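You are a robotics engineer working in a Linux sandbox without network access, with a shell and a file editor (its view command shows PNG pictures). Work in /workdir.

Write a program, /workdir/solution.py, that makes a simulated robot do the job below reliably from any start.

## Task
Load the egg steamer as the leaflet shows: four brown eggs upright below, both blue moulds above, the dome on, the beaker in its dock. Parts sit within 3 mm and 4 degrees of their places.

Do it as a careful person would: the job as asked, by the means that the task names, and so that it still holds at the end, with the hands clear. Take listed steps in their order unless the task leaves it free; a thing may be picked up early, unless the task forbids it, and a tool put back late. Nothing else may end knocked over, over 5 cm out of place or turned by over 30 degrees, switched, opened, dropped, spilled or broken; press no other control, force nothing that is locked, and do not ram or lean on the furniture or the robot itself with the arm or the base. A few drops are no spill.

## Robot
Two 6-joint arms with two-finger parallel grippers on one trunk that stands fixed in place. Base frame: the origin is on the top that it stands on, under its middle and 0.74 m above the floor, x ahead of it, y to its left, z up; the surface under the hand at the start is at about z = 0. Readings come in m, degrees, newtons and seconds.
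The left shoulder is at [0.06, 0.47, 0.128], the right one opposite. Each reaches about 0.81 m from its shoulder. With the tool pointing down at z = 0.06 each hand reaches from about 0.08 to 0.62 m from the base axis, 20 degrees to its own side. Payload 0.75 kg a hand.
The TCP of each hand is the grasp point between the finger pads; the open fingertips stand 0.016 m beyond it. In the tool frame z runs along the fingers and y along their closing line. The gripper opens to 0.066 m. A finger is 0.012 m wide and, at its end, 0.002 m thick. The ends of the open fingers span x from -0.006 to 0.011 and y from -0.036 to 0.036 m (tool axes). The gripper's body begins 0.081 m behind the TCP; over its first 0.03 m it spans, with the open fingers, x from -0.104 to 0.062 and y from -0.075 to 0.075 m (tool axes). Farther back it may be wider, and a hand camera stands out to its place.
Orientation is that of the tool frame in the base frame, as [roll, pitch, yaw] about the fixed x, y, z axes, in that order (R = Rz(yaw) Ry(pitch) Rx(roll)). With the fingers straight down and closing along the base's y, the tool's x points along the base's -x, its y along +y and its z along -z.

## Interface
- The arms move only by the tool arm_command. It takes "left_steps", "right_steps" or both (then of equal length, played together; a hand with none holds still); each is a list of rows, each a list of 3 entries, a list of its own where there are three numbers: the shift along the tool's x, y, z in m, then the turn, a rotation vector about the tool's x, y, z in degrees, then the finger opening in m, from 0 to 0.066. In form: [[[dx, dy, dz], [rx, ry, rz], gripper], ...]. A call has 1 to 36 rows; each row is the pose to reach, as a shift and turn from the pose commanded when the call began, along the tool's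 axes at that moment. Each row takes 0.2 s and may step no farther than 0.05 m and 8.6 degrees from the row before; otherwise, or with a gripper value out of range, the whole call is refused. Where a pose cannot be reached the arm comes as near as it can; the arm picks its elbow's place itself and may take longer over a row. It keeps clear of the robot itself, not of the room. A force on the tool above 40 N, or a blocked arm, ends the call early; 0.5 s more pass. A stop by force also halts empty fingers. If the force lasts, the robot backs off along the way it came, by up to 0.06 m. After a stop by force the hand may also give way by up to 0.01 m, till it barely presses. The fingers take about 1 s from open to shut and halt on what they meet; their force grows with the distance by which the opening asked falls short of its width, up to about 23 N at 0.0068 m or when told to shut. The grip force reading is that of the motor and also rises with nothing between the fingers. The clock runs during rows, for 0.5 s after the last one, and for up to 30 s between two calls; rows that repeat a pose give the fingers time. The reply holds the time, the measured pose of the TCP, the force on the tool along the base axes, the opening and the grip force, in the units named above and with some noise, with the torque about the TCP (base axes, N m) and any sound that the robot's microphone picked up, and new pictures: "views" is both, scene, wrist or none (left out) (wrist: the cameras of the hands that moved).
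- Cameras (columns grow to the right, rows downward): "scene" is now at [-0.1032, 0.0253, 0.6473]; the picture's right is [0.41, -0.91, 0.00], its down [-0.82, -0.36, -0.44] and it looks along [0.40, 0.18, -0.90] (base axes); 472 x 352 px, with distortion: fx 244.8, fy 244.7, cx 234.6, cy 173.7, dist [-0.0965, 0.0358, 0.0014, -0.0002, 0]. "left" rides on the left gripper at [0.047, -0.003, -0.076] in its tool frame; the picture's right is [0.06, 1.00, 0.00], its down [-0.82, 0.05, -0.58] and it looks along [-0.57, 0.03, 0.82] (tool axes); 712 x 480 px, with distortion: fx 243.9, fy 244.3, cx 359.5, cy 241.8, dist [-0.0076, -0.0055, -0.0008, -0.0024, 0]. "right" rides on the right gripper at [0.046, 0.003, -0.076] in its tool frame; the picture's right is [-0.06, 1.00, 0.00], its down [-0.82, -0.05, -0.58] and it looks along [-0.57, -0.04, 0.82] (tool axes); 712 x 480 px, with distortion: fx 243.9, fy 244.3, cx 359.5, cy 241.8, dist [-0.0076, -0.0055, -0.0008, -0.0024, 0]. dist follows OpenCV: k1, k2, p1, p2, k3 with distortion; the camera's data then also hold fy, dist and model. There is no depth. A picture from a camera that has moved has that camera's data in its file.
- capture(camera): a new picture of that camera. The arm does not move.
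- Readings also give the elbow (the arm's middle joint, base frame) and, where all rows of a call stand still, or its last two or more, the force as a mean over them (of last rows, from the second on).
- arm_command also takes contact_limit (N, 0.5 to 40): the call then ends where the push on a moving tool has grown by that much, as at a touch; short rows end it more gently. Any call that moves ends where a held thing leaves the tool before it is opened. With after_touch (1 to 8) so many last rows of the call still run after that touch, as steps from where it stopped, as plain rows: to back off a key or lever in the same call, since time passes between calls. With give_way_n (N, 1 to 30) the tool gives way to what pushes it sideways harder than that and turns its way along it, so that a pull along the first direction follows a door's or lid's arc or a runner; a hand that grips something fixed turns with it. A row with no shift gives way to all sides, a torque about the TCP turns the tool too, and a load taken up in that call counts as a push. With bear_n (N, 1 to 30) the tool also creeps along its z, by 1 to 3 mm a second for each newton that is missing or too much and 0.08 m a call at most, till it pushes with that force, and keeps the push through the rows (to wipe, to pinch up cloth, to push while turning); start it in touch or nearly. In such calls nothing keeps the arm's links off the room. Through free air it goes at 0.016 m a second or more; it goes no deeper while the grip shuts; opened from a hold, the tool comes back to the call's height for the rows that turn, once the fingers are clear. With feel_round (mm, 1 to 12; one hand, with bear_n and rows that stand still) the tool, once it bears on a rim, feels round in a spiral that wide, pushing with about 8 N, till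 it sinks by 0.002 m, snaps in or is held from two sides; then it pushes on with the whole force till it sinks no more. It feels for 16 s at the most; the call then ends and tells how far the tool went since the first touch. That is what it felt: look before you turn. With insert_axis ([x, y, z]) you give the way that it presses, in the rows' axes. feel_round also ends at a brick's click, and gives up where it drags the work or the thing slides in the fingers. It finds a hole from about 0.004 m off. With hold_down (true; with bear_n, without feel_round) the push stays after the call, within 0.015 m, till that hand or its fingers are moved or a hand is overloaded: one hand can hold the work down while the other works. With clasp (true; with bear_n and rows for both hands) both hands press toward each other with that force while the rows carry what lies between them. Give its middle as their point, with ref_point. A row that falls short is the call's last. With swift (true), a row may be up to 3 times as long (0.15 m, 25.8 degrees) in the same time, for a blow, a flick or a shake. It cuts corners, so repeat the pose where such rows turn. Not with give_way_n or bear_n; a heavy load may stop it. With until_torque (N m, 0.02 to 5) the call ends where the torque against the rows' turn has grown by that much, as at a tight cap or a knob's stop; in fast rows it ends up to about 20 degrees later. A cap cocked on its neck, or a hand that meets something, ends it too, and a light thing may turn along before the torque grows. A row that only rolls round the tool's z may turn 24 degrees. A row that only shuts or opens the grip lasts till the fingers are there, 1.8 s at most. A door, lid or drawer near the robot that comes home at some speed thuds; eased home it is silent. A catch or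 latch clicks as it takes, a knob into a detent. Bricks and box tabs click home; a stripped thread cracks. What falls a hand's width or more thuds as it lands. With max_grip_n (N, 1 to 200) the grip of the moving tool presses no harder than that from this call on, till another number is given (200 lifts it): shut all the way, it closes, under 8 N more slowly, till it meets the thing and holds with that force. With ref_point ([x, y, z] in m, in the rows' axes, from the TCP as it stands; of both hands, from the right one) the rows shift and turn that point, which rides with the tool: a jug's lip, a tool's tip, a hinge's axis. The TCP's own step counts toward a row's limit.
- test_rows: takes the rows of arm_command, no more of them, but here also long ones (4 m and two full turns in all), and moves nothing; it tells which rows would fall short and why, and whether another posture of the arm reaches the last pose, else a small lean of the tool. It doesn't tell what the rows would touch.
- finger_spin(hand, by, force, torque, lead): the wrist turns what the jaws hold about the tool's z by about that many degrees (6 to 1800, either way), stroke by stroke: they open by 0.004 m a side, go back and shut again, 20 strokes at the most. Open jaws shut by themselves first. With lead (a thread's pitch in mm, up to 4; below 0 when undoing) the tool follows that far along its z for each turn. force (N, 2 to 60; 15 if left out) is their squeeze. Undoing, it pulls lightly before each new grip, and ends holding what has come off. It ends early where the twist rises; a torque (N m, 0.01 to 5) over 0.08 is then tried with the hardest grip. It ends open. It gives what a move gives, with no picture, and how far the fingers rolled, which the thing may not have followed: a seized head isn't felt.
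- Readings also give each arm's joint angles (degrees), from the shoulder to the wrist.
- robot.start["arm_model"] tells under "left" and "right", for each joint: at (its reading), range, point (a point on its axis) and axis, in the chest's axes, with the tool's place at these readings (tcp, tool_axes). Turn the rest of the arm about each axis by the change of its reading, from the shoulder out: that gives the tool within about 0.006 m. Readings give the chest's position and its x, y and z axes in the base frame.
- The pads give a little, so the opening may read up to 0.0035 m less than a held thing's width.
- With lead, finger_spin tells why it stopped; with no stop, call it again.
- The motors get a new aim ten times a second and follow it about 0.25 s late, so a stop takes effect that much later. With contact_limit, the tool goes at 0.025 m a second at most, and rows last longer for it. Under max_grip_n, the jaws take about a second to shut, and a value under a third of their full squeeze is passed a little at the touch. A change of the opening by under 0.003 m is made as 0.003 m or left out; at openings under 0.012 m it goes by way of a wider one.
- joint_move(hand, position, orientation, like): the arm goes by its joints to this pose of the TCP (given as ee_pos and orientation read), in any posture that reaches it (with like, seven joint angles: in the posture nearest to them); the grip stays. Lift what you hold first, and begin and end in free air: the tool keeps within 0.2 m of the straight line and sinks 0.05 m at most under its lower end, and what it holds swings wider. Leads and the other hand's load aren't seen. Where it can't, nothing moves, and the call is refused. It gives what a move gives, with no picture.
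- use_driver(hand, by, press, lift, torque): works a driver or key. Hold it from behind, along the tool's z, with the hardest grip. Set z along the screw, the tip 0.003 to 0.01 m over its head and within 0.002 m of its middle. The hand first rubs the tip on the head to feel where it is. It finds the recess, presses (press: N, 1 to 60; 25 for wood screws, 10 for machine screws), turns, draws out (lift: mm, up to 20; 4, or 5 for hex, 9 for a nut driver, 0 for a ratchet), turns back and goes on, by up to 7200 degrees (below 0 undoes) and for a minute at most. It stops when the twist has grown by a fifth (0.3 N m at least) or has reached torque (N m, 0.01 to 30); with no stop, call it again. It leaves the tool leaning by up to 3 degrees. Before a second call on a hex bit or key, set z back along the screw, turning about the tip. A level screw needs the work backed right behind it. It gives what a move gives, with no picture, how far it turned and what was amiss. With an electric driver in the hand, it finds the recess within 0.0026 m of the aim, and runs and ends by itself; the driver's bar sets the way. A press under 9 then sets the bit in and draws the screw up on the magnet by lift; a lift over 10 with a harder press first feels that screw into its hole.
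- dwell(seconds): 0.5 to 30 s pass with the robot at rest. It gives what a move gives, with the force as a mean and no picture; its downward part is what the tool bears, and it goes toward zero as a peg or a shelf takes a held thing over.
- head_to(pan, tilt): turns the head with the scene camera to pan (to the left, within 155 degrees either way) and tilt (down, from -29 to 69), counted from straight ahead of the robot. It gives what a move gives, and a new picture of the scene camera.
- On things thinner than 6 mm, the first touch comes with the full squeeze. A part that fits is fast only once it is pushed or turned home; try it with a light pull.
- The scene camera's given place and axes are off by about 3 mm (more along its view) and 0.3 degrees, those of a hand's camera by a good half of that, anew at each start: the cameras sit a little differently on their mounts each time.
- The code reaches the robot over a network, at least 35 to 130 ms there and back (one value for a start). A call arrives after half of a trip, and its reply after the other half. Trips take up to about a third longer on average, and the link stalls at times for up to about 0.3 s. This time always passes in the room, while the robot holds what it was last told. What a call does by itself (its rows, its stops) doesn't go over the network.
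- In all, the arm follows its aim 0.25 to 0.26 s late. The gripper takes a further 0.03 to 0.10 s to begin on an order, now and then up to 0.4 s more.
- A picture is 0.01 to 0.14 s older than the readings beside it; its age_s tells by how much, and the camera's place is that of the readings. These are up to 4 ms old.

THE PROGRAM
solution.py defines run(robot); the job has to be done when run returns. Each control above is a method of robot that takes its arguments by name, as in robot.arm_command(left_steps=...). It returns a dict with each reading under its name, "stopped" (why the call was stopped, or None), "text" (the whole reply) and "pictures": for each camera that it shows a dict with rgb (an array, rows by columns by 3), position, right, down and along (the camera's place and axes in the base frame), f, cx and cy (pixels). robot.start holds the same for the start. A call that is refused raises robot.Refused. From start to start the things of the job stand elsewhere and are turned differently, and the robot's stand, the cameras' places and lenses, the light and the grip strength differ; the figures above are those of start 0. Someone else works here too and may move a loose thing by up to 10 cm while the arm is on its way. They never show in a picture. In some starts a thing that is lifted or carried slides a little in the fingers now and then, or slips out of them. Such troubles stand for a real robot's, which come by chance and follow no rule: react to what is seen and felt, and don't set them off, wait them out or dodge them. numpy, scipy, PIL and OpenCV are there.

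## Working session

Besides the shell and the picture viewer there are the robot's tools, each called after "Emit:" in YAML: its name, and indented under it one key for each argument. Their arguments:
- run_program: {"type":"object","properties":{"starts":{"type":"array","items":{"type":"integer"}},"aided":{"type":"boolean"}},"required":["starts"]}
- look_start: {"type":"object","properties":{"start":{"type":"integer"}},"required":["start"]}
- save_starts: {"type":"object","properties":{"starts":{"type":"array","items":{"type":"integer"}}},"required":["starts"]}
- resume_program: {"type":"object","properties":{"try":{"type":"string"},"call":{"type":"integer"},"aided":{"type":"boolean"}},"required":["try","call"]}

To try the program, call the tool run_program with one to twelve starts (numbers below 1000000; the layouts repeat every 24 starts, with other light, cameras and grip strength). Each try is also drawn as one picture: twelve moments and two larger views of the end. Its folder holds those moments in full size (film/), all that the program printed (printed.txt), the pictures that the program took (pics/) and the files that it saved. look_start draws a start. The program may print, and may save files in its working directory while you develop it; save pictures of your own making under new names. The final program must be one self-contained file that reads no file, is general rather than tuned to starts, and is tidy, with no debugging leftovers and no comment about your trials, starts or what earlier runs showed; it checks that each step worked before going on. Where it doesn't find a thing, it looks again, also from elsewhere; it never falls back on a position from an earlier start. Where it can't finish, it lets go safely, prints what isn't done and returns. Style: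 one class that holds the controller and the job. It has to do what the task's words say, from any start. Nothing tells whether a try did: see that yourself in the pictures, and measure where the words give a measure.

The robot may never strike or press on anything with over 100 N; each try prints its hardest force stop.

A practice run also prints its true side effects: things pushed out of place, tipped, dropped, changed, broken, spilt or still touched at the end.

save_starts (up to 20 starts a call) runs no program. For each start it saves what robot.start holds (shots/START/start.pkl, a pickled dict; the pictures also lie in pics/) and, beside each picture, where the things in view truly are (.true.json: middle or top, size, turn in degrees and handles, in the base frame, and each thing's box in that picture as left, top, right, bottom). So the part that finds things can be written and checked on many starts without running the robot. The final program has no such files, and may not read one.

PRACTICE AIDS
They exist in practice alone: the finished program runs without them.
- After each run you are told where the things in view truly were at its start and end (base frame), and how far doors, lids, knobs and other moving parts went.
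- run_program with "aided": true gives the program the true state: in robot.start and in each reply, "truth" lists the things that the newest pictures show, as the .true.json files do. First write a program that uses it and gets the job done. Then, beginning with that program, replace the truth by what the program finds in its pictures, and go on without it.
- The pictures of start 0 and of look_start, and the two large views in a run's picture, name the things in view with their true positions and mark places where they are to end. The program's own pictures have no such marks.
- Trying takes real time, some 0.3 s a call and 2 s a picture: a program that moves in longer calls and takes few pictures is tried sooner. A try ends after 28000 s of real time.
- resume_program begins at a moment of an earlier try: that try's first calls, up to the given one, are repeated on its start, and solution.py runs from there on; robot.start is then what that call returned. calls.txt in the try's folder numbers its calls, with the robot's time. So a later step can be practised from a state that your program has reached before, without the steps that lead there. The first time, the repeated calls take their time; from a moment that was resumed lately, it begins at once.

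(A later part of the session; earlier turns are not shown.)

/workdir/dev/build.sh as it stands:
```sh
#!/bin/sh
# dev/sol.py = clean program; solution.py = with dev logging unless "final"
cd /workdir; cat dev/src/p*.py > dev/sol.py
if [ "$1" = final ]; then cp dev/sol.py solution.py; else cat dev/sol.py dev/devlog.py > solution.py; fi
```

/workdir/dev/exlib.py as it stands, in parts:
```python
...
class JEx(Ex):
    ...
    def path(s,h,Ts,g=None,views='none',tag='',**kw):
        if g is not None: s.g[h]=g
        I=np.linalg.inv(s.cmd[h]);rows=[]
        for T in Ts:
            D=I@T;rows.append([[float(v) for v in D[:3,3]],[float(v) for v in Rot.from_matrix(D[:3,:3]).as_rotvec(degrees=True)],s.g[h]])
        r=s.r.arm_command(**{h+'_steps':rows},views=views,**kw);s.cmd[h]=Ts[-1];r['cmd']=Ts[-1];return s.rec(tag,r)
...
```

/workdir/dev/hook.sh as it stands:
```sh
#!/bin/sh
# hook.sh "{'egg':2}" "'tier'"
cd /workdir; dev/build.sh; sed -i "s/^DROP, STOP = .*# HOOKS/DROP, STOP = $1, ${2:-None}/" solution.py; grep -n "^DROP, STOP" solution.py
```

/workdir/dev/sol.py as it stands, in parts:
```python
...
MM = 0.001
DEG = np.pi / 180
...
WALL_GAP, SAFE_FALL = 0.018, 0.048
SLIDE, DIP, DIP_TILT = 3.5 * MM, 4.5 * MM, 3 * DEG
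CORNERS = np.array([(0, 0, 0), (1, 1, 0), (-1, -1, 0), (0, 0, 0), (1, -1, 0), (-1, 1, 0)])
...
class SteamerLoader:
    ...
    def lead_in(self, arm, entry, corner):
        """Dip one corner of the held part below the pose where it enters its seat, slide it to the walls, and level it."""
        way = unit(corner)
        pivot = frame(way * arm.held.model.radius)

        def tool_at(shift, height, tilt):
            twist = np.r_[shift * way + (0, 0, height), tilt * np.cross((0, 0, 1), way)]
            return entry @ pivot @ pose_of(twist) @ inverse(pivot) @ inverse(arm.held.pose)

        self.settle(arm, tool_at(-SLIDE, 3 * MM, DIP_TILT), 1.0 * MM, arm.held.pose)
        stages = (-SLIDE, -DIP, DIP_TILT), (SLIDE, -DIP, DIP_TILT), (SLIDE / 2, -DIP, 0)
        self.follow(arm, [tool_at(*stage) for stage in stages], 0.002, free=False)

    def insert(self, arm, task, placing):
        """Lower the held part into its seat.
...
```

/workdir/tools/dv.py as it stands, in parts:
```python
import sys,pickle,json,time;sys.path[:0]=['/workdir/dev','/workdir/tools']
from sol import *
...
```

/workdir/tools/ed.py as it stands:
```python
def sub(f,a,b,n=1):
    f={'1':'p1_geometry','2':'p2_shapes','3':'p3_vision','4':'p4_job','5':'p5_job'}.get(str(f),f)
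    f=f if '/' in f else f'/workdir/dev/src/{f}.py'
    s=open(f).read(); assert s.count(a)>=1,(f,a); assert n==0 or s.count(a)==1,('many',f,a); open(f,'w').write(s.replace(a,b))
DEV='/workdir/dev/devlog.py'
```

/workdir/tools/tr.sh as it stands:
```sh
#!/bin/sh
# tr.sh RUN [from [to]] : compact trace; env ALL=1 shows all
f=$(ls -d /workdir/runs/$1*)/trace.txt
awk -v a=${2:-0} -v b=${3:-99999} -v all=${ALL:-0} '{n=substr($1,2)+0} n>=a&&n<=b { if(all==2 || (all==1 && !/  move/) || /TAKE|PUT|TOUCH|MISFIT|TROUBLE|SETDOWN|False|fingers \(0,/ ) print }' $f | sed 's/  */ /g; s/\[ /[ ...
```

```bash
cd /workdir; for s in 12 4 24; do echo == $s; grep -E "RETRY|PUT|TROUBLE" runs/031_start$s/trace.txt | sed 's/  */ /g; s/\[ /[/g; s/ \]/]/g' | cut -c1-150; done
```

```text
== 12
[18 t44] PUT left rack 0 0.0 0 effort 0.02 joints [-45.1 22.3 84.4 -0.2 73.4 -19.5]
[20 t47] TROUBLE the base isn't where it was
[21 t47] PUT left rack 0 0.0 0 effort 0.02 joints [-44.8 22.3 84.3 -0.2 73.4 -19.3]
[43 t77] RETRY rack [1 1] [-0.6 1.1 -0.3 -0.3] F [-4.6 4.7 -0.9] short 3.6 [0.9 0.5 0.2 0.2] base [381.8 147.]
[51 t87] RETRY rack [-1 -1] [-0.4 -0.6 0.2 -0.3] F [4.4 -4.5 -0.2] short 2.8 [0.8 0.2 0.3 0.] base [381.9 147.]
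[57 t95] RETRY rack [1 -1] [1. 0.9 -0.5 0.] F [-0.8 -1.9 15.4] short 14.6 [2.9 11.7 0.5 0.1] base [382. 146.8]
[63 t102] RETRY rack [-1 1] [-0.9 -0.6 -0.1 -0.] F [3.6 -3.5 1.7] short 9.4 [0.1 6.7 5.5 1.2] base [382. 146.9]
[95 t139] PUT left tier 0 0.0 0 effort 0.38 joints [-42.2 3.9 107.9 -9.8 39.1 18.6]
[116 t166] RETRY tier [1 1] [-0.6 1.1 -0.3 -0.3] F [-4.3 3.3 -1.7] short 2.9 [0.5 0.2 0.2 0.1] base [383. 147.3]
[122 t174] RETRY tier [-1 -1] [-0.4 -0.6 0.2 -0.3] F [3.8 -4.3 -0.2] short 4.2 [0.7 1.9 1.5 0.1] base [383. 147.3]
[128 t181] RETRY tier [1 -1] [1. 0.9 -0.5 0.] F [-0.9 0.8 0.6] short 2.6 [1.4 0.1 0.3 0.3] base [383. 147.3]
[134 t189] RETRY tier [-1 1] [-0.9 -0.6 -0.1 -0.] F [-2.1 5.3 10.9] short 9.2 [3.7 6.5 0.3 0.1] base [383. 147.3]
[141 t198] RETRY tier [1 1] [-0.1 1. -0.2 -0.2] F [-4.3 4.3 0.3] short 8.3 [1.3 5.7 1.3 0.1] base [383. 147.3]
[147 t206] RETRY tier [-1 -1] [0.4 1.1 0.4 0.3] F [5.4 -3.8 -0.6] short 3.6 [0.3 1.6 1.3 0.6] base [383. 147.3]
[153 t214] RETRY tier [1 -1] [-1. 1. 0.1 0.3] F [-5.2 7.2 10.2] short 8.5 [1. 6.3 0.6 0.7] base [383. 147.3]
[159 t222] RETRY tier [-1 1] [-0.2 -0.7 0.3 0.1] F [0.1 1.8 6.5] short 8.8 [5. 6.8 0.8 1.6] base [383. 147.3]
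[187 t258] PUT left dome 0 0.0 0 effort 0.01 joints [-44.6 20.1 72.9 -0.6 87.6 10.2]
[211 t290] RETRY dome [1 1] [-0.6 1.1 -0.3 -0.3] F [4.9 -6.1 1.4] short 4.0 [1.5 0.7 0.1 0.3] base [383.3 147.6]
[218 t298] RETRY dome [-1 -1] [-0.4 -0.6 0.2 -0.3] F [-4.9 5.3 -4.2] short 3.3 [1.6 0.8 0.1 0.2] base [383.3 147.6]
[226 t308] RETRY dome [1 -1] [1. 0.9 -0.5 0.] F [3.2 -2.9 4.2] short 9.8 [2.1 6.5 1.6 0.4] base [383.3 147.6]
[232 t316] RETRY dome [-1 1] [-0.9 -0.6 -0.1 -0.] F [-0.5 0.9 0.8] short 3.5 [1. 0.7 0.1 0.2] base [383.3 147.6]
== 4
[18 t44] PUT left rack 0 0.0 0 effort 0.04 joints [-45. 21.3 86. -0.2 73.5 29.2]
[56 t98] RETRY rack [1 1] [1.1 0. 0.5 -0.3] F [6.6 -6.5 -0.1] short 2.1 [0.4 0.5 0.1 0.6] base [374.7 152.1]
[64 t109] RETRY rack [-1 -1] [0.3 -0.3 0.3 -0.3] F [-5. 6.3 -1.5] short 2.4 [1.1 0.4 0.2 0.2] base [374.7 152.1]
[71 t117] RETRY rack [1 -1] [0.9 0.1 0.4 -0.] F [5.8 -6.1 -0.4] short 8.2 [0.3 7. 4.2 0.5] base [374.8 152.1]
[79 t126] RETRY rack [-1 1] [-0.2 0.7 0.5 -0.1] F [-1.7 1.8 1.2] short 2.5 [0.9 0.5 0.1 0.3] base [374.9 152.1]
[106 t157] PUT left tier 0 0.0 0 effort 0.33 joints [-45.9 2.2 110.9 1.5 37.3 -2.4]
[122 t179] RETRY tier [1 1] [1.1 0. 0.5 -0.3] F [-3. 2.8 -2.7] short 1.1 [0.8 0.2 0.2 0.] base [374.4 150.3]
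[129 t188] RETRY tier [-1 -1] [0.3 -0.3 0.3 -0.3] F [4.9 -4.4 -1.2] short 1.3 [1.1 0.2 0.2 0.6] base [374.4 150.3]
[135 t196] RETRY tier [1 -1] [0.9 0.1 0.4 -0.] F [0.8 -1. -0.3] short 1.5 [1.1 0.1 0.2 0.1] base [374.4 150.3]
[143 t206] RETRY tier [-1 1] [-0.2 0.7 0.5 -0.1] F [-0.3 -0.1 1.5] short 1.7 [1.1 0.1 0.2 0.2] base [374.4 150.3]
[151 t216] RETRY tier [1 1] [1.1 1. -0.3 0.1] F [-3.6 4.7 -1.9] short 1.8 [0.4 0.2 0.2 0.4] base [374.4 150.3]
[158 t224] RETRY tier [-1 -1] [0.5 1.1 0.2 -0.3] F [5.5 -4.9 -0.4] short 1.4 [0.5 0.2 0.2 0.2] base [374.4 150.3]
[166 t234] RETRY tier [1 -1] [-0. -0. 0. 0.4] F [0.2 0.3 1.2] short 1.9 [0.9 0.1 0.1 0.4] base [374.4 150.3]
[172 t242] RETRY tier [-1 1] [-0.4 -0.7 0. 0.1] F [0.2 -1.1 1.3] short 2.0 [0.9 0.1 0.2 0.1] base [374.4 150.3]
[200 t277] PUT left dome 0 0.0 0 effort 0.05 joints [-45.4 18.3 75.3 -0.2 86.8 -31.4]
[219 t300] RETRY dome [1 1] [1.1 0. 0.5 -0.3] F [-5.4 5.2 -3.8] short 2.9 [1.9 1.2 0.1 0.5] base [374.3 150.2]
[226 t309] RETRY dome [-1 -1] [0.3 -0.3 0.3 -0.3] F [7.4 -7. 1.3] short 3.0 [1.4 1.1 0.2 0.2] base [374.3 150.2]
[232 t316] RETRY dome [1 -1] [0.9 0.1 0.4 -0.] F [0.4 0.3 2.1] short 3.6 [1.7 1.9 0.3 0.3] base [374.3 150.2]
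[238 t324] RETRY dome [-1 1] [-0.2 0.7 0.5 -0.1] F [6.8 -7.5 0.6] short 3.1 [1.4 1.4 0.1 0.5] base [374.3 150.2]
== 24
[20 t45] PUT left rack 0 0.0 0 effort 0.04 joints [-33.6 6.7 107. -0.2 66.6 28.1]
[47 t80] RETRY rack [1 1] [-0.4 -0.2 0.1 0.] F [5.9 -3.4 -0.5] short 2.3 [0.7 0.2 0.4 0.1] base [365.4 266.]
[54 t90] RETRY rack [-1 -1] [0.2 0.2 0.4 -0.3] F [-4.3 3.3 -1.4] short 2.2 [0.4 0.1 0.3 0.2] base [365.4 266.]
[60 t98] RETRY rack [1 -1] [0.6 0.8 0.2 -0.1] F [-10.8 8.9 6.9] short 8.4 [0.6 6.5 4.8 0.9] base [365.5 265.8]
[68 t108] RETRY rack [-1 1] [1.1 -1.1 0.3 0.1] F [6.2 -3.1 -1.3] short 1.9 [0.7 0. 0.5 0.5] base [365.5 265.9]
[71 t112] TROUBLE the base isn't where it was
[74 t119] PUT left rack 0 0.0 0 effort 0.13 joints [-31.6 16. 95.6 -2.9 82.1 32.9]
[93 t150] RETRY rack [1 1] [-0.4 -0.2 0.1 0.] F [5.6 -3.7 -0.7] short 2.4 [0.7 0. 0.3 0.2] base [365.9 266.8]
[100 t161] RETRY rack [-1 -1] [0.2 0.2 0.4 -0.3] F [-3. 2.9 0.] short 2.5 [0.7 0.6 0.2 0.3] base [366. 266.7]
[106 t170] RETRY rack [1 -1] [0.6 0.8 0.2 -0.1] F [-8.3 5.3 8.6] short 11.2 [1.1 9.2 1.9 0.8] base [366. 266.7]
[113 t179] RETRY rack [-1 1] [1.1 -1.1 0.3 0.1] F [4.9 -3.6 -1.2] short 2.1 [0.8 0.2 0.3 0.5] base [365.9 266.8]
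[143 t214] PUT left tier 0 0.0 0 effort 0.05 joints [-32.1 -1.8 110.8 -2.5 61.5 15.6]
[164 t243] RETRY tier [1 1] [-0.4 -0.2 0.1 0.] F [-7.4 4.8 3.9] short 1.5 [0.9 0.4 0.2 0.1] base [366.4 267.4]
[171 t253] RETRY tier [-1 -1] [0.2 0.2 0.4 -0.3] F [4.9 -4.4 -1.6] short 2.3 [1.2 0.2 0.8 0.6] base [366.4 267.4]
[177 t261] RETRY tier [1 -1] [0.6 0.8 0.2 -0.1] F [2.3 -1.9 -1.8] short 1.1 [0.5 0.3 0.2 0.1] base [366.4 267.4]
[183 t269] RETRY tier [-1 1] [1.1 -1.1 0.3 0.1] F [-6.1 3.2 2.2] short 5.9 [1.1 3.9 1.9 0.7] base [366.4 267.4]
[191 t280] RETRY tier [1 1] [-1.1 -0.4 -0.1 -0.3] F [-4.2 3.2 -2.6] short 1.7 [1.3 0.4 0.3 0.2] base [366.4 267.4]
[197 t288] RETRY tier [-1 -1] [0.3 -0.1 0.2 -0.1] F [3.7 -2.9 -0.2] short 3.0 [1.7 0.9 1.3 0.3] base [366.4 267.4]
[204 t297] RETRY tier [1 -1] [-1.1 0.5 0.2 -0.3] F [3.6 -2.3 0.8] short 6.3 [0.9 4.4 1.3 0.1] base [366.4 267.4]
[211 t306] RETRY tier [-1 1] [-0.1 -0.1 0.4 0.1] F [-2.4 2.3 -2.] short 1.0 [1. 0.4 0.2 0.1] base [366.4 267.4]
[243 t348] PUT left dome 0 0.0 0 effort 0.05 joints [-33.6 2.1 97.6 -0.4 80.2 -31.9]
[264 t377] RETRY dome [1 1] [-0.4 -0.2 0.1 0.] F [-1.9 2.1 -0.9] short 6.0 [0.6 4. 2.2 0.3] base [364.9 265.3]
[270 t385] RETRY dome [-1 -1] [0.2 0.2 0.4 -0.3] F [5.2 -3.8 -0.1] short 3.0 [0.6 0.9 0.3 0.] base [364.9 265.3]
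[276 t393] RETRY dome [1 -1] [0.6 0.8 0.2 -0.1] F [4.8 -2.9 -0.1] short 2.7 [1.6 0.7 0.2 0.6] base [364.9 265.3]
[282 t401] RETRY dome [-1 1] [1.1 -1.1 0.3 0.1] F [-0.9 0.3 3.] short 2.9 [1.3 0.6 0.2 0.1] base [364.9 265.3]
```

```bash
cd /workdir; ALL=2 C=200 tools/tr.sh 031_start12 51 57; echo; ALL=2 C=200 tools/tr.sh 031_start12 128 134;  echo; ALL=2 C=200 tools/tr.sh 031_start12 147 159
```

```text
[51 t87] see l base True n108 m0.74 s2 [-0.3 -0.1 0.4 -0.2 -0.1 0.1] 
[51 t87] see l rack* True n121 m0.63 s0 [-0. -0. -0.2 0. 0.2 0.3] | true [384. 151. 75.] tilt 0 est-true [-1.4 -4.4 0.6]
[51 t87] MISFIT rack* [0.8 0.2 0.3 0.] [0.6 0.6 0.2 -0. -0.3] | true [384. 151. 75.] tilt 0 est-true [-1.4 -4.4 0.6]
[51 t87] RETRY rack [-1 -1] [-0.4 -0.6 0.2 -0.3] F [4.4 -4.5 -0.2] short 2.8 [0.8 0.2 0.3 0.] base [381.9 147.]
[52 t88] move l [381.5 146.9 120.5] miss [0.4 1. -0.3] [0.1 0.1 0.1] F [0.6, -0.6, -4.2]
[53 t88] see l base True n33 m0.92 s3 [0.4 0. -0.9 0. 0. 0.] 
[53 t88] see l rack* True n121 m0.78 s0 [0.1 0. 0.3 0. -0.2 -0.1] | true [384. 152. 96.] tilt 0 est-true [-1.5 -4.1 0.8]
[54 t90] move l [380.1 147.1 115.3] miss [0.1 0.5 -0.5] [0. -0.2 0.] F [5.9, -6.1, -0.2]
[55 t93] move l [381.7 149.1 103.3] miss [-2.6 -3.4 6.5] [-0.9 -0.2 -0.3] F [-0.8, -1.9, 15.4]
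[55 t93] TOUCH feel corner [1 -1 0] | true [381. 150. 86.] tilt 0 est-true [-1.3 -4.6 0.9]
[56 t95] move l [380.6 147.8 104.3] miss [-1.4 -2.1 5.6] [-0.8 -0.2 -0.3] F [-4.4, 3.3, 6.5]
[56 t95] TOUCH 14.6
[57 t95] see l base True n65 m0.80 s11 [-0.5 0.1 -0.6 0.7 0.1 -0.2] 
[57 t95] see l rack* True n121 m0.84 s0 [0.4 0.3 0.2 0.2 -0.5 0.3] | true [381. 150. 86.] tilt 0 est-true [-1.2 -5.1 1.1]
[57 t95] MISFIT rack* [2.9 11.7 0.5 0.1] [1.9 -2.4 11.7 -0.1 -0.5] | true [381. 150. 86.] tilt 0 est-true [-1.2 -5.1 1.1]
[57 t95] RETRY rack [1 -1] [1. 0.9 -0.5 0.] F [-0.8 -1.9 15.4] short 14.6 [2.9 11.7 0.5 0.1] base [382. 146.8]

[128 t181] see l base None 
[128 t181] see l tier* True n177 m0.80 s0 [0.3 0.5 -0. 0.4 -0.3 -0.1] | true [384. 152. 99.] tilt 0 est-true [-0.7 -3.2 -0.3]
[128 t181] MISFIT tier* [1.4 0.1 0.3 0.3] [-1.4 0.1 -0.1 -0.3 -0.] | true [384. 152. 99.] tilt 0 est-true [-0.7 -3.2 -0.3]
[128 t181] RETRY tier [1 -1] [1. 0.9 -0.5 0.] F [-0.9 0.8 0.6] short 2.6 [1.4 0.1 0.3 0.3] base [383. 147.3]
[129 t183] move l [382.9 147.5 158.4] miss [0.6 0.5 0.8] [-0.1 0. 0.] F [-0.6, -1.0, -4.1]
[130 t183] see l base None 
[130 t183] see l tier* True n177 m0.77 s0 [-0.2 -0.1 -0. -0.1 0.2 0.1] | true [384. 150. 119.] tilt 0 est-true [-0.4 -3.3 -0.1]
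[131 t184] move l [382.9 145.8 153.7] miss [0. -0.1 0.6] [-0.2 -0.1 0.1] F [1.3, 0.2, 1.9]
[132 t188] move l [382.4 145.3 141.9] miss [3.2 3.5 4.3] [0.2 -0.6 0.3] F [-2.1, 5.3, 10.9]
[132 t188] TOUCH feel corner [-1 1 0] | true [387. 151. 105.] tilt 1 est-true [-0.7 -2.2 0.6]
[133 t189] move l [383.6 146.6 140.7] miss [2.6 2.7 5.3] [-0. -0.4 0.3] F [-4.8, 8.3, 9.7]
[133 t189] TOUCH 9.2
[134 t189] see l base None 
[134 t189] see l tier* True n175 m0.79 s0 [0.1 -0.1 -0. -0. -0.1 -0.3] | true [388. 151. 105.] tilt 1 est-true [-1.4 -2.7 0.4]
[134 t189] MISFIT tier* [3.7 6.5 0.3 0.1] [-0.5 3.9 6.5 0.3 -0.] | true [388. 151. 105.] tilt 1 est-true [-1.4 -2.7 0.4]
[134 t189] RETRY tier [-1 1] [-0.9 -0.6 -0.1 -0.] F [-2.1 5.3 10.9] short 9.2 [3.7 6.5 0.3 0.1] base [383. 147.3]

[147 t206] see l base None 
[147 t206] see l tier* True n180 m0.81 s5 [2.7 0.6 0.1 0.4 -2. 0.] | true [384. 150. 100.] tilt 2 est-true [-1.2 -2.6 0.5]
[147 t206] MISFIT tier* [0.3 1.6 1.3 0.6] [-1. -0.5 1.6 -0.3 1.3] | true [384. 150. 100.] tilt 2 est-true [-1.2 -2.6 0.5]
[147 t206] RETRY tier [-1 -1] [0.4 1.1 0.4 0.3] F [5.4 -3.8 -0.6] short 3.6 [0.3 1.6 1.3 0.6] base [383. 147.3]
[148 t208] move l [382.8 147.4 158.3] miss [-0.1 -0.6 0.1] [0.2 -0.2 0.] F [0.6, -0.4, -5.3]
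[149 t208] see l base None 
[149 t208] see l tier* True n179 m0.81 s0 [0.1 -0. 0.1 -0. -0.1 -0.] | true [384. 149. 118.] tilt 1 est-true [-0.8 -2.8 0.3]
[150 t209] move l [382.6 147.1 153.8] miss [0.5 -0.6 0.6] [0. -0.1 0.1] F [0.4, -0.5, 1.6]
[151 t213] move l [383. 147.7 141.9] miss [-0.4 1.4 2.5] [-0.5 0.4 0.6] F [-5.2, 7.2, 10.2]
[151 t213] TOUCH feel corner [1 -1 0] | true [384. 150. 104.] tilt 2 est-true [-1.5 -1.4 0.]
[152 t214] move l [381.9 146.3 138.9] miss [0.8 1.4 6.5] [-0.6 -0.4 0.6] F [-7.0, 8.0, 14.8]
[152 t214] TOUCH 8.5
[153 t214] see l base None 
[153 t214] see l tier* True n179 m0.80 s1 [0.3 0.9 0.2 0.6 -0.1 -0.2] | true [384. 149. 105.] tilt 1 est-true [-1.2 -2.6 0.2]
[153 t214] MISFIT tier* [1. 6.3 0.6 0.7] [1.4 -0.5 6.3 -0.2 -0.5] | true [384. 149. 105.] tilt 1 est-true [-1.2 -2.6 0.2]
[153 t214] RETRY tier [1 -1] [-1. 1. 0.1 0.3] F [-5.2 7.2 10.2] short 8.5 [1. 6.3 0.6 0.7] base [383. 147.3]
[154 t216] move l [382.9 147.4 158.2] miss [-1. -0.3 -0.6] [-0.2 0.3 -0.1] F [0.3, -0.6, -4.6]
[155 t216] see l base None 
[155 t216] see l tier* True n178 m0.81 s0 [0.2 -0. 0.1 -0. -0.1 -0.] | true [383. 149. 117.] tilt 0 est-true [-1.3 -2.6 0.5]
[156 t217] move l [382.9 146.4 153.8] miss [-0. 0.2 -0.2] [0.1 -0.1 0.2] F [1.9, 0.0, 0.4]
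[157 t221] move l [382.4 145.9 141.9] miss [3.9 2.6 3.5] [-0.1 -0.4 0.5] F [0.1, 1.8, 6.5]
[157 t221] TOUCH feel corner [-1 1 0] | true [388. 151. 105.] tilt 1 est-true [-1.2 -2.6 0.2]
[158 t222] move l [383.6 147.3 140.] miss [3.8 1. 5.7] [-0.6 -0.6 0.6] F [0.7, 1.5, 10.1]
[158 t222] TOUCH 8.8
[159 t222] see l base None 
[159 t222] see l tier* True n184 m0.76 s8 [0.3 0.2 0.2 0.1 -0. -2.4] | true [389. 150. 105.] tilt 1 est-true [-1. -2.9 0.7]
[159 t222] MISFIT tier* [5. 6.8 0.8 1.6] [1.2 5.3 6.8 0.5 -0.6] | true [389. 150. 105.] tilt 1 est-true [-1. -2.9 0.7]
[159 t222] RETRY tier [-1 1] [-0.2 -0.7 0.3 0.1] F [0.1 1.8 6.5] short 8.8 [5. 6.8 0.8 1.6] base [383. 147.3]
```

```bash
cd /workdir; cat > /tmp/e1.py <<'E'
import sys; sys.path.insert(0,'/workdir/tools')
from ed import *
sub(4,'3.5 * MM, 4.5 * MM, 3 * DEG','3.5 * MM, 4 * MM, 5 * DEG')
sub(5,'(SLIDE / 2, -DIP, 0)','(SLIDE, -DIP, 0)')
E
python /tmp/e1.py; dev/hook.sh "{'skip':('pan','egg','mould','beaker'),'retier':8,'redome':4,'rerack':4}" None
```

```text
1893:DROP, STOP = {'skip':('pan','egg','mould','beaker'),'retier':8,'redome':4,'rerack':4}, None
```

Emit:
run_program:
  starts: [12,24,25]
  aided: true

```text
start 12: the program ran to its end; ended at 407 s after 290 calls; force stops 0; side effects: none; picture: runs/032_start12/film.png
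truly, at the start (base frame, m): egg steamer base middle [0.386, 0.129, 0.031], turned -85.0 degrees; water pan middle [0.27, 0.346, 0.01], turned 76.0 degrees; egg rack middle [0.42, 0.34, 0.025], turned -90.0 degrees; brown egg middle [0.165, 0.004, 0.028], turned -9.0 degrees; brown egg middle [0.062, -0.088, 0.028], turned -62.0 degrees; brown egg middle [0.165, 0.212, 0.028], turned 49.0 degrees; brown egg middle [0.305, -0.116, 0.031], turned -89.0 degrees; upper tier middle [0.432, -0.072, 0.045], turned -89.0 degrees; blue egg bite mould middle [0.167, 0.127, 0.015], turned -10.0 degrees; blue egg bite mould middle [0.068, 0.243, 0.015], turned 102.0 degrees; steamer dome middle [0.399, 0.523, 0.034], turned 4.0 degrees; water beaker middle [0.257, 0.213, 0.03], turned 24.0 degrees; wooden egg holder middle [0.27, -0.083, 0.01], turned -89.0 degrees; waffle iron top middle [0.344, -0.24, 0.012], turned -90.0 degrees; leaflet middle [0.614, 0.189, 0.133], turned -91.0 degrees; lamp cap middle [0.205, -0.38, 0.008], turned -90.0 degrees
truly, at the end (base frame, m): egg steamer base middle [0.386, 0.129, 0.031], turned -85.0 degrees; water pan middle [0.27, 0.346, 0.01], turned 76.0 degrees; egg rack middle [0.384, 0.152, 0.075], turned -84.0 degrees; brown egg middle [0.165, 0.004, 0.028], turned -9.0 degrees; brown egg middle [0.062, -0.088, 0.028], turned -62.0 degrees; brown egg middle [0.165, 0.212, 0.028], turned 49.0 degrees; brown egg middle [0.305, -0.116, 0.031], turned -89.0 degrees; upper tier middle [0.384, 0.151, 0.099], turned -84.0 degrees; blue egg bite mould middle [0.167, 0.127, 0.015], turned -10.0 degrees; blue egg bite mould middle [0.068, 0.243, 0.015], turned 102.0 degrees; steamer dome middle [0.384, 0.152, 0.144], turned -85.0 degrees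; water beaker middle [0.257, 0.213, 0.03], turned 24.0 degrees; clamp knob middle [0.21, -0.5, 0.011], turned -90.0 degrees; pin cap middle [0.205, -0.44, 0.009], turned -90.0 degrees; lamp cap middle [0.205, -0.38, 0.008], turned -90.0 degrees; lower waffle plate middle [0.305, -0.405, 0.006], turned -90.0 degrees
Trouble: the base isn't where it was
Trouble: the left arm was stopped: stopped in row 4 (left hand): the held thing left the tool; the commanded pose is now the measured one
The steamer is loaded.
cpu 43.557038501 calls 291 pictures 94

start 24: the program ran to its end; ended at 379 s after 251 calls; force stops 0; side effects: none; picture: runs/032_start24/film.png
truly, at the start (base frame, m): egg steamer base middle [0.367, 0.244, 0.031], turned -92.0 degrees; water pan middle [0.265, 0.435, 0.01], turned -90.0 degrees; egg rack middle [0.506, 0.58, 0.025], turned -165.0 degrees; brown egg middle [0.096, 0.021, 0.028], turned 125.0 degrees; brown egg middle [0.107, 0.098, 0.028], turned -41.0 degrees; brown egg middle [0.153, -0.089, 0.028], turned 26.0 degrees; brown egg middle [0.299, 0.011, 0.031], turned -90.0 degrees; upper tier middle [0.419, 0.047, 0.045], turned -86.0 degrees; blue egg bite mould middle [0.24, 0.165, 0.015], turned 22.0 degrees; blue egg bite mould middle [0.167, 0.287, 0.015], turned -49.0 degrees; steamer dome middle [0.266, 0.608, 0.034], turned 87.0 degrees; water beaker middle [0.128, 0.204, 0.03], turned 128.0 degrees; waffle iron base middle [0.382, -0.49, 0.045], turned -90.0 degrees; leaflet middle [0.619, -0.46, 0.133], turned -90.0 degrees; upper waffle plate middle [0.44, -0.305, 0.023], turned -90.0 degrees; lower waffle plate middle [0.305, -0.305, 0.006], turned -90.0 degrees
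truly, at the end (base frame, m): egg steamer base middle [0.367, 0.244, 0.031], turned -92.0 degrees; water pan middle [0.265, 0.435, 0.01], turned -90.0 degrees; egg rack middle [0.368, 0.266, 0.075], turned 88.0 degrees; brown egg middle [0.096, 0.021, 0.028], turned 125.0 degrees; brown egg middle [0.107, 0.098, 0.028], turned -41.0 degrees; brown egg middle [0.153, -0.089, 0.028], turned 26.0 degrees; brown egg middle [0.299, 0.011, 0.031], turned -90.0 degrees; upper tier middle [0.369, 0.266, 0.099], turned -92.0 degrees; blue egg bite mould middle [0.24, 0.165, 0.015], turned 22.0 degrees; blue egg bite mould middle [0.167, 0.287, 0.015], turned -49.0 degrees; steamer dome middle [0.369, 0.265, 0.144], turned 88.0 degrees; water beaker middle [0.128, 0.204, 0.03], turned 128.0 degrees; clamp knob middle [0.21, -0.4, 0.011], turned -90.0 degrees; waffle iron base middle [0.382, -0.49, 0.045], turned -90.0 degrees; pin cap middle [0.205, -0.34, 0.009], turned -90.0 degrees; drip tray middle [0.267, -0.64, 0.01], turned -90.0 degrees
Trouble: the rack isn't where it was
Trouble: the base isn't where it was
The steamer is loaded.
cpu 54.010961179999995 calls 252 pictures 84

start 25: the program ran to its end; ended at 304 s after 216 calls; force stops 0; side effects: none; picture: runs/032_start25/film.png
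truly, at the start (base frame, m): egg steamer base middle [0.383, 0.24, 0.031], turned -81.0 degrees; water pan middle [0.242, 0.437, 0.01], turned -90.0 degrees; egg rack middle [0.428, 0.455, 0.025], turned -89.0 degrees; brown egg middle [0.162, 0.128, 0.028], turned -5.0 degrees; brown egg middle [0.284, 0.037, 0.031], turned -96.0 degrees; brown egg middle [0.209, -0.024, 0.031], turned -96.0 degrees; brown egg middle [0.106, 0.195, 0.028], turned -160.0 degrees; upper tier middle [0.428, 0.01, 0.045], turned -87.0 degrees; blue egg bite mould middle [0.223, 0.304, 0.015], turned 164.0 degrees; blue egg bite mould middle [0.11, 0.315, 0.015], turned 89.0 degrees; steamer dome middle [0.241, 0.602, 0.034], turned 6.0 degrees; water beaker middle [0.255, 0.171, 0.03], turned 167.0 degrees; waffle iron base middle [0.382, -0.49, 0.045], turned -90.0 degrees; leaflet middle [0.619, -0.46, 0.133], turned -90.0 degrees; upper waffle plate middle [0.44, -0.305, 0.023], turned -90.0 degrees; lower waffle plate middle [0.305, -0.305, 0.006], turned -90.0 degrees
truly, at the end (base frame, m): egg steamer base middle [0.383, 0.24, 0.031], turned -81.0 degrees; water pan middle [0.242, 0.437, 0.01], turned -90.0 degrees; egg rack middle [0.38, 0.261, 0.075], turned -81.0 degrees; brown egg middle [0.162, 0.128, 0.028], turned -5.0 degrees; brown egg middle [0.284, 0.037, 0.031], turned -96.0 degrees; brown egg middle [0.209, -0.024, 0.031], turned -96.0 degrees; brown egg middle [0.106, 0.195, 0.028], turned -160.0 degrees; upper tier middle [0.381, 0.262, 0.099], turned -81.0 degrees; blue egg bite mould middle [0.223, 0.304, 0.015], turned 164.0 degrees; blue egg bite mould middle [0.11, 0.315, 0.015], turned 89.0 degrees; steamer dome middle [0.381, 0.262, 0.144], turned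 -81.0 degrees; water beaker middle [0.255, 0.171, 0.03], turned 167.0 degrees; clamp knob middle [0.21, -0.4, 0.011], turned -90.0 degrees; waffle iron base middle [0.382, -0.49, 0.045], turned -90.0 degrees; pin cap middle [0.205, -0.34, 0.009], turned -90.0 degrees; lower waffle plate middle [0.305, -0.305, 0.006], turned -90.0 degrees
The steamer is loaded.
cpu 25.559741382 calls 217 pictures 68
```

```bash
cd /workdir; for s in 12 24 25; do echo == $s; grep -E "RETRY|TROUBLE" runs/032_start$s/trace.txt | sed 's/  */ /g; s/\[ /[/g; s/ \]/]/g; s/RETRY //; s/ t[0-9]*\]/]/' | cut -c1-130; done
```

```text
== 12
[40] rack [1 1] [-0.6 1.1 -0.3 -0.3] F [-4. 4.4 -2.] short 3.4 [1.1 0.1 0.3 0.1] base [375.3 139.1]
[46] rack [-1 -1] [-0.4 -0.6 0.2 -0.3] F [4.9 -4.7 3.7] short 13.5 [9.6 11.1 4.2 0.4] base [375.2 139.5]
[53] rack [1 -1] [1. 0.9 -0.5 0.] F [1.1 -1.4 1.9] short 3.4 [0.8 0. 0.1 0.1] base [375.1 139.4]
[59] rack [-1 1] [-0.9 -0.6 -0.1 -0.] F [3.1 -2.1 1.] short 8.5 [0.4 5.7 3.9 0.] base [375.1 139.4]
[62] TROUBLE the base isn't where it was
[80] rack [1 1] [-0.6 1.1 -0.3 -0.3] F [-2.8 3.6 -0.6] short 3.4 [1.2 0.2 0.1 0.3] base [377.6 142.8]
[87] rack [-1 -1] [-0.4 -0.6 0.2 -0.3] F [4.2 -4.2 0.8] short 3.4 [1. 0.4 0.1 0.3] base [377.5 142.8]
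[94] rack [1 -1] [1. 0.9 -0.5 0.] F [-0.7 -0.9 1.9] short 4.0 [0.9 0.3 0.2 0.2] base [377.5 142.8]
[102] rack [-1 1] [-0.9 -0.6 -0.1 -0.] F [7.1 -4.7 0.7] short 3.6 [1.1 0.5 0.2 0.1] base [377.5 142.8]
[124] TROUBLE the left arm was stopped: stopped in row 4 (left hand): the held thing left the tool; the commanded pose is now the 
[156] tier [1 1] [-0.6 1.1 -0.3 -0.3] F [-3.9 4. -1.3] short 4.9 [0.8 0.2 0.2 0.4] base [380.8 145.6]
[163] tier [-1 -1] [-0.4 -0.6 0.2 -0.3] F [5.3 -3.9 -0.3] short 3.7 [0.5 1.5 1.5 0.2] base [380.8 145.6]
[169] tier [1 -1] [1. 0.9 -0.5 0.] F [0.1 -0.3 2.3] short 2.2 [0.6 0.2 0.2 0.] base [380.8 145.6]
[177] tier [-1 1] [-0.9 -0.6 -0.1 -0.] F [-5. 6.7 10.8] short 9.0 [2.5 6.6 0.4 0.1] base [380.8 145.6]
[183] tier [1 1] [-0.1 1. -0.2 -0.2] F [-4.1 4.1 -2.3] short 2.1 [0.2 0.2 0.3 0.2] base [380.8 145.6]
[189] tier [-1 -1] [0.4 1.1 0.4 0.3] F [5. -4.6 -0.6] short 4.2 [0.7 2.1 1.7 0.2] base [380.8 145.6]
[195] tier [1 -1] [-1. 1. 0.1 0.3] F [-1.9 1.3 6.6] short 7.6 [2.7 5.7 0.9 0.3] base [380.8 145.6]
[202] tier [-1 1] [-0.2 -0.7 0.3 0.1] F [-3.9 5.3 8.1] short 7.7 [3.5 5.7 0.6 0.1] base [380.8 145.6]
[252] dome [1 1] [-0.6 1.1 -0.3 -0.3] F [5.6 -5.2 1.6] short 3.7 [1. 0.7 0.3 0.3] base [381. 145.7]
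[259] dome [-1 -1] [-0.4 -0.6 0.2 -0.3] F [-4.2 4.6 -4.1] short 3.1 [0.7 0.9 0.2 0.3] base [381. 145.7]
[265] dome [1 -1] [1. 0.9 -0.5 0.] F [5.1 -4.6 5.3] short 10.5 [1.6 7. 0.8 0.3] base [381. 145.7]
[271] dome [-1 1] [-0.9 -0.6 -0.1 -0.] F [0.3 0.8 2.3] short 3.6 [2.2 0.8 0.2 0.5] base [381. 145.7]
== 24
[14] TROUBLE the rack isn't where it was
[27] TROUBLE the base isn't where it was
[52] rack [1 1] [-0.4 -0.2 0.1 0.] F [3.7 -1.6 -0.1] short 2.5 [1. 0. 0.1 0.] base [366.7 266.2]
[59] rack [-1 -1] [0.2 0.2 0.4 -0.3] F [-2.4 2.3 -1.7] short 2.0 [1. 0. 0.2 0.1] base [366.7 266.2]
[66] rack [1 -1] [0.6 0.8 0.2 -0.1] F [-4.9 3.4 -0.7] short 2.2 [1. 0.2 0. 0.2] base [366.7 265.9]
[74] rack [-1 1] [1.1 -1.1 0.3 0.1] F [1.1 -0.4 3.4] short 8.2 [1.2 6.5 4.9 0.] base [366.7 265.9]
[118] tier [1 1] [-0.4 -0.2 0.1 0.] F [-2.7 1.4 -2.4] short 1.5 [0.6 0.2 0.3 0.1] base [366.2 267.]
[124] tier [-1 -1] [0.2 0.2 0.4 -0.3] F [4.9 -2.8 -1.] short 1.7 [0.7 0.1 0.5 0.3] base [366.2 267.]
[131] tier [1 -1] [0.6 0.8 0.2 -0.1] F [1.2 -1.8 2.6] short 4.8 [1.5 2.7 1.7 0.1] base [366.2 267.]
[137] tier [-1 1] [1.1 -1.1 0.3 0.1] F [-5.9 3.8 0.1] short 6.4 [0.7 4.3 1.2 0.] base [366.2 267.]
[145] tier [1 1] [-1.1 -0.4 -0.1 -0.3] F [-4.1 1.9 -2.2] short 1.8 [0.7 0.4 0.4 0.2] base [366.2 267.]
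[151] tier [-1 -1] [0.3 -0.1 0.2 -0.1] F [2.8 -1.7 0.6] short 3.3 [1.2 1.1 1.4 0.4] base [366.2 267.]
[157] tier [1 -1] [-1.1 0.5 0.2 -0.3] F [3.8 -3.8 -1.1] short 1.8 [0.8 0.1 0.5 0.1] base [366.2 267.]
[163] tier [-1 1] [-0.1 -0.1 0.4 0.1] F [-5. 3.7 -1.1] short 1.2 [0.8 0.3 0.3 0.3] base [366.2 267.]
[211] dome [1 1] [-0.4 -0.2 0.1 0.] F [-4.2 3.3 -2.7] short 1.8 [0.2 0.3 0.1 0.3] base [366.2 266.8]
[218] dome [-1 -1] [0.2 0.2 0.4 -0.3] F [3.7 -2.8 0.6] short 1.4 [0.5 0.3 0.1 0.1] base [366.2 266.8]
[224] dome [1 -1] [0.6 0.8 0.2 -0.1] F [3.4 -3.3 2.7] short 5.2 [1.1 3.1 2.5 0.1] base [366.2 266.8]
[231] dome [-1 1] [1.1 -1.1 0.3 0.1] F [-0.3 -0.6 0.8] short 1.5 [0.2 0.3 0.1 0.2] base [366.2 266.8]
== 25
[38] rack [1 1] [-0.8 -1.2 -0.3 -0.1] F [-4.8 2.6 -1.4] short 2.9 [1. 0.1 0.1 0.] base [381. 261.8]
[47] rack [-1 -1] [-1.2 -0.7 0.5 0.2] F [2.7 -1.2 -0.7] short 2.3 [0.9 0.1 0.1 0.2] base [381. 261.9]
[53] rack [1 -1] [-0.9 -0.7 0.3 0.3] F [-1.5 0.2 11.5] short 7.7 [0.9 6. 4.4 0.2] base [381. 261.9]
[60] rack [-1 1] [-0.4 0.7 -0.4 0.] F [1.2 0.5 1.3] short 3.0 [0.7 0.1 0.2 0.1] base [381. 261.9]
[98] tier [1 1] [-0.8 -1.2 -0.3 -0.1] F [-3.4 3.2 -2.8] short 2.3 [1.3 0.2 0.3 0.] base [381.6 263.2]
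[104] tier [-1 -1] [-1.2 -0.7 0.5 0.2] F [1. -2. 1.9] short 3.5 [2. 1.4 1.4 0.1] base [381.6 263.2]
[111] tier [1 -1] [-0.9 -0.7 0.3 0.3] F [-5.2 2.6 10.7] short 6.8 [1.2 4.3 1.2 0.] base [381.6 263.2]
[118] tier [-1 1] [-0.4 0.7 -0.4 0.] F [-0.5 1.7 0.7] short 2.2 [1.3 0.3 0.4 0.] base [381.6 263.2]
[124] tier [1 1] [0.2 0.7 -0.2 -0.1] F [-2.6 1.9 -3.4] short 2.3 [0. 0.3 0.3 0.] base [381.6 263.2]
[132] tier [-1 -1] [-0.3 -0.9 0.2 0.] F [3.9 -2.3 1.3] short 2.4 [1.8 0.2 0.8 0.2] base [381.6 263.2]
[138] tier [1 -1] [0. 0.3 0.1 -0.3] F [-0.1 -1.5 0.4] short 2.0 [1. 0.2 0.4 0.2] base [381.6 263.2]
[144] tier [-1 1] [-0.5 -0.2 -0.3 0.2] F [0. 1. 1.6] short 2.4 [1.4 0.2 0.4 0.2] base [381.6 263.2]
[183] dome [1 1] [-0.8 -1.2 -0.3 -0.1] F [5.1 -4.1 0.1] short 3.8 [0.5 0.8 0.4 0.1] base [381.7 262.9]
[189] dome [-1 -1] [-1.2 -0.7 0.5 0.2] F [-3.4 2.1 -2.7] short 2.7 [2.4 0.5 0.4 0.2] base [381.7 262.9]
[195] dome [1 -1] [-0.9 -0.7 0.3 0.3] F [2.9 -2.2 4.2] short 6.5 [1.7 4.5 1.7 0.4] base [381.7 262.9]
[201] dome [-1 1] [-0.4 0.7 -0.4 0.] F [4.4 -4.7 0.8] short 3.7 [1.9 0.8 0.4 0.2] base [381.7 262.9]
```

```bash
cd /workdir; ALL=1 C=170 tools/tr.sh 032_start12 0 46 | grep -v "search S [a-km-z][a-z]*[^e] " | cut -c1-170
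```

```text
[4 t10] search S leaflet True [523.9 185.2 0.] -1 [0.38, 0.1, 0.08]
[4 t10] search S base True [383.2 147. 0.] -85 [0.49, 0.3, 0.24]
[4 t10] search S dome True [398.8 516. 0.] 5 [0.68, 0.68, 0.39]
[4 t10] CHOOSE rack left 1.02 cpu 0.1
[6 t22] VOTE base -85 -> -85 [127. -24. 116. -20.] True
[6 t22] see l base True n366 m0.75 s1 [-7.4 1.6 4.6 0.7 1.5 -2.4] 
[8 t28] VOTE base -86 -> -86 [270. -66. 244. -39.] True
[8 t28] see l base True n383 m0.77 s4 [-4. 1.3 0.3 -0.1 0.3 0.1] 
[10 t34] VOTE base -85 -> -85 [394. -161. 365. -71.] True
[10 t34] see l base True n368 m0.74 s2 [0.5 1.6 -0.5 0.2 0.2 -0.] 
[12 t38] VOTE rack 90 -> 90 [89. 2.] False
[12 t38] see l rack True n178 m0.90 s24 n178 m0.90 s10 [31. 6.8 0.9 0.1 -0.3 -0.5] | true [411. 369. 25.] tilt 0 est-true [0.7 -13.3 0.]
[14 t40] see l rack True n162 m0.87 s2 [0.4 0.5 0.6 0. -0.5 -0.] | true [411. 369. 25.] tilt 0 est-true [0.1 -13.3 0.]
[14 t40] TAKE left rack [411.1 355.7 0.] joints [-18. 11.4 111.5 0. 57.2 13.6] lean 0
[16 t44] fingers (0, 200) gap 0.0146 33.2
[18 t45] see l rack* True n122 m0.78 s0 [0.4 0. 0.4 -0. -0.2 -0.1] | true [409. 369. 54.] tilt 0 est-true [0.3 -12.7 0.2]
[18 t45] PUT left rack 0 0.0 0 effort 0.02 joints [-46.2 22.7 83.8 -0.5 73.5 -19.7]
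[20 t48] see l rack* True n122 m0.79 s0 [0.1 -0. -0. 0.1 0. 0.1] | true [430. 254. 113.] tilt 1 est-true [-3.1 -14.2 0.5]
[20 t48] VOTE base -86 -> -86 [425. -151. 394. -60.] True
[20 t48] see l base True n199 m0.55 s2 n199 m0.55 s1 [-0. 0.2 -1.1 0.1 -0.2 0.1] 
[22 t51] VOTE base -86 -> -86 [432. -153. 397. -64.] True
[22 t51] see l base None n13 m0.89 s1 [0.5 -0.4 0.5 -0. -0.1 -0.1] 
[22 t51] see l rack* True n122 m0.78 s0 [-0.1 -0. -0. -0. -0. -0.] | true [383. 153. 98.] tilt 0 est-true [-8. -14.4 1.4]
[25 t55] TOUCH 13.5
[26 t55] VOTE base -86 -> -86 [466. -143. 420. -52.] False
[26 t55] see l base True n72 m0.87 s3 [0.9 -0.6 0.7 -0. -0.3 -0.1] 
[26 t55] see l rack* True n122 m0.74 s1 [-0.1 -0.6 -0.2 -0.6 0.3 0.1] | true [385. 152. 85.] tilt 1 est-true [-8.1 -13.4 1.1]
[26 t55] MISFIT rack* [1.5 10.7 0.6 0.3] [-0.6 -1.7 10.7 -0.5 0.2] | true [385. 152. 85.] tilt 1 est-true [-8.1 -13.4 1.1]
[28 t57] see l base True n32 m0.92 s1 [0. -0.3 -0.3 -0.1 0. 0.] 
[28 t57] see l rack* True n121 m0.78 s1 [-0.1 -0.2 0.2 -0.6 0. -0.] | true [384. 151. 98.] tilt 1 est-true [-7.9 -13.1 0.3]
[30 t62] TOUCH feel corner [1 1 0] | true [382. 153. 81.] tilt 1 est-true [-7.9 -12.4 1.2]
[32 t65] TOUCH 3.1
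[33 t65] see l base True n107 m0.74 s0 [-0. -0.1 0. -0.2 -0. -0.1] 
[33 t65] see l rack* True n121 m0.66 s1 [0.2 0.1 -0.3 0.4 0. 0.1] | true [384. 152. 75.] tilt 0 est-true [-8. -13. 0.6]
[33 t65] MISFIT rack* [0.6 0.2 0.3 0.2] [-0.2 -0.5 0.2 0.2 0.2] | true [384. 152. 75.] tilt 0 est-true [-8. -13. 0.6]
[35 t66] see l base True n32 m0.89 s0 [0.1 -0. -0.1 -0. -0.1 -0.] 
[35 t66] see l rack* True n121 m0.76 s0 [-0.1 -0. 0.2 -0.2 0. -0.1] | true [384. 152. 96.] tilt 0 est-true [-8.1 -12.7 1.]
[37 t72] TOUCH feel corner [1 1 0] | true [382. 153. 81.] tilt 1 est-true [-8.6 -12.4 0.9]
[39 t74] TOUCH 3.4
[40 t74] see l base True n102 m0.80 s0 [-0. -0.2 0.2 -0.1 -0. -0.] 
[40 t74] see l rack* True n123 m0.72 s0 [-0.1 0. -0.4 0.1 0.2 -0.1] | true [383. 151. 75.] tilt 0 est-true [-8.3 -12.7 0.5]
[40 t74] MISFIT rack* [1.1 0.1 0.3 0.1] [1. -0.7 0.1 -0. -0.2] | true [383. 151. 75.] tilt 0 est-true [-8.3 -12.7 0.5]
[40 t74] RETRY rack [1 1] [-0.6 1.1 -0.3 -0.3] F [-4. 4.4 -2.] short 3.4 [1.1 0.1 0.3 0.1] base [375.3 139.1]
[42 t76] see l base True n31 m0.58 s14 n34 m0.97 s5 [1.8 4.2 1.6 -0.1 -0.1 0.1] 
[42 t76] see l rack* True n123 m0.76 s0 [-0. 0. 0.3 -0. -0.2 -0.1] | true [383. 152. 98.] tilt 0 est-true [-8.1 -12.7 0.]
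[44 t81] TOUCH feel corner [-1 -1 0] | true [394. 146. 86.] tilt 4 est-true [-9.6 -11.8 0.6]
[45 t82] TOUCH 13.5
[46 t82] see l base True n83 m0.23 s2 n77 m0.70 s1 [-1.9 -4.4 -0.4 -0.1 -0.2 -0.] 
[46 t82] see l rack* True n119 m0.68 s17 n120 m0.68 s0 [-1.6 -2.1 0.2 -3.1 2.6 -0.1] | true [392. 148. 86.] tilt 5 est-true [-8.3 -13. 0.5]
[46 t82] MISFIT rack* [9.6 11.1 4.2 0.4] [6.4 9.5 11.1 3.2 -2.7] | true [392. 148. 86.] tilt 5 est-true [-8.3 -13. 0.5]
[46 t82] RETRY rack [-1 -1] [-0.4 -0.6 0.2 -0.3] F [4.9 -4.7 3.7] short 13.5 [9.6 11.1 4.2 0.4] base [375.2 139.5]
```

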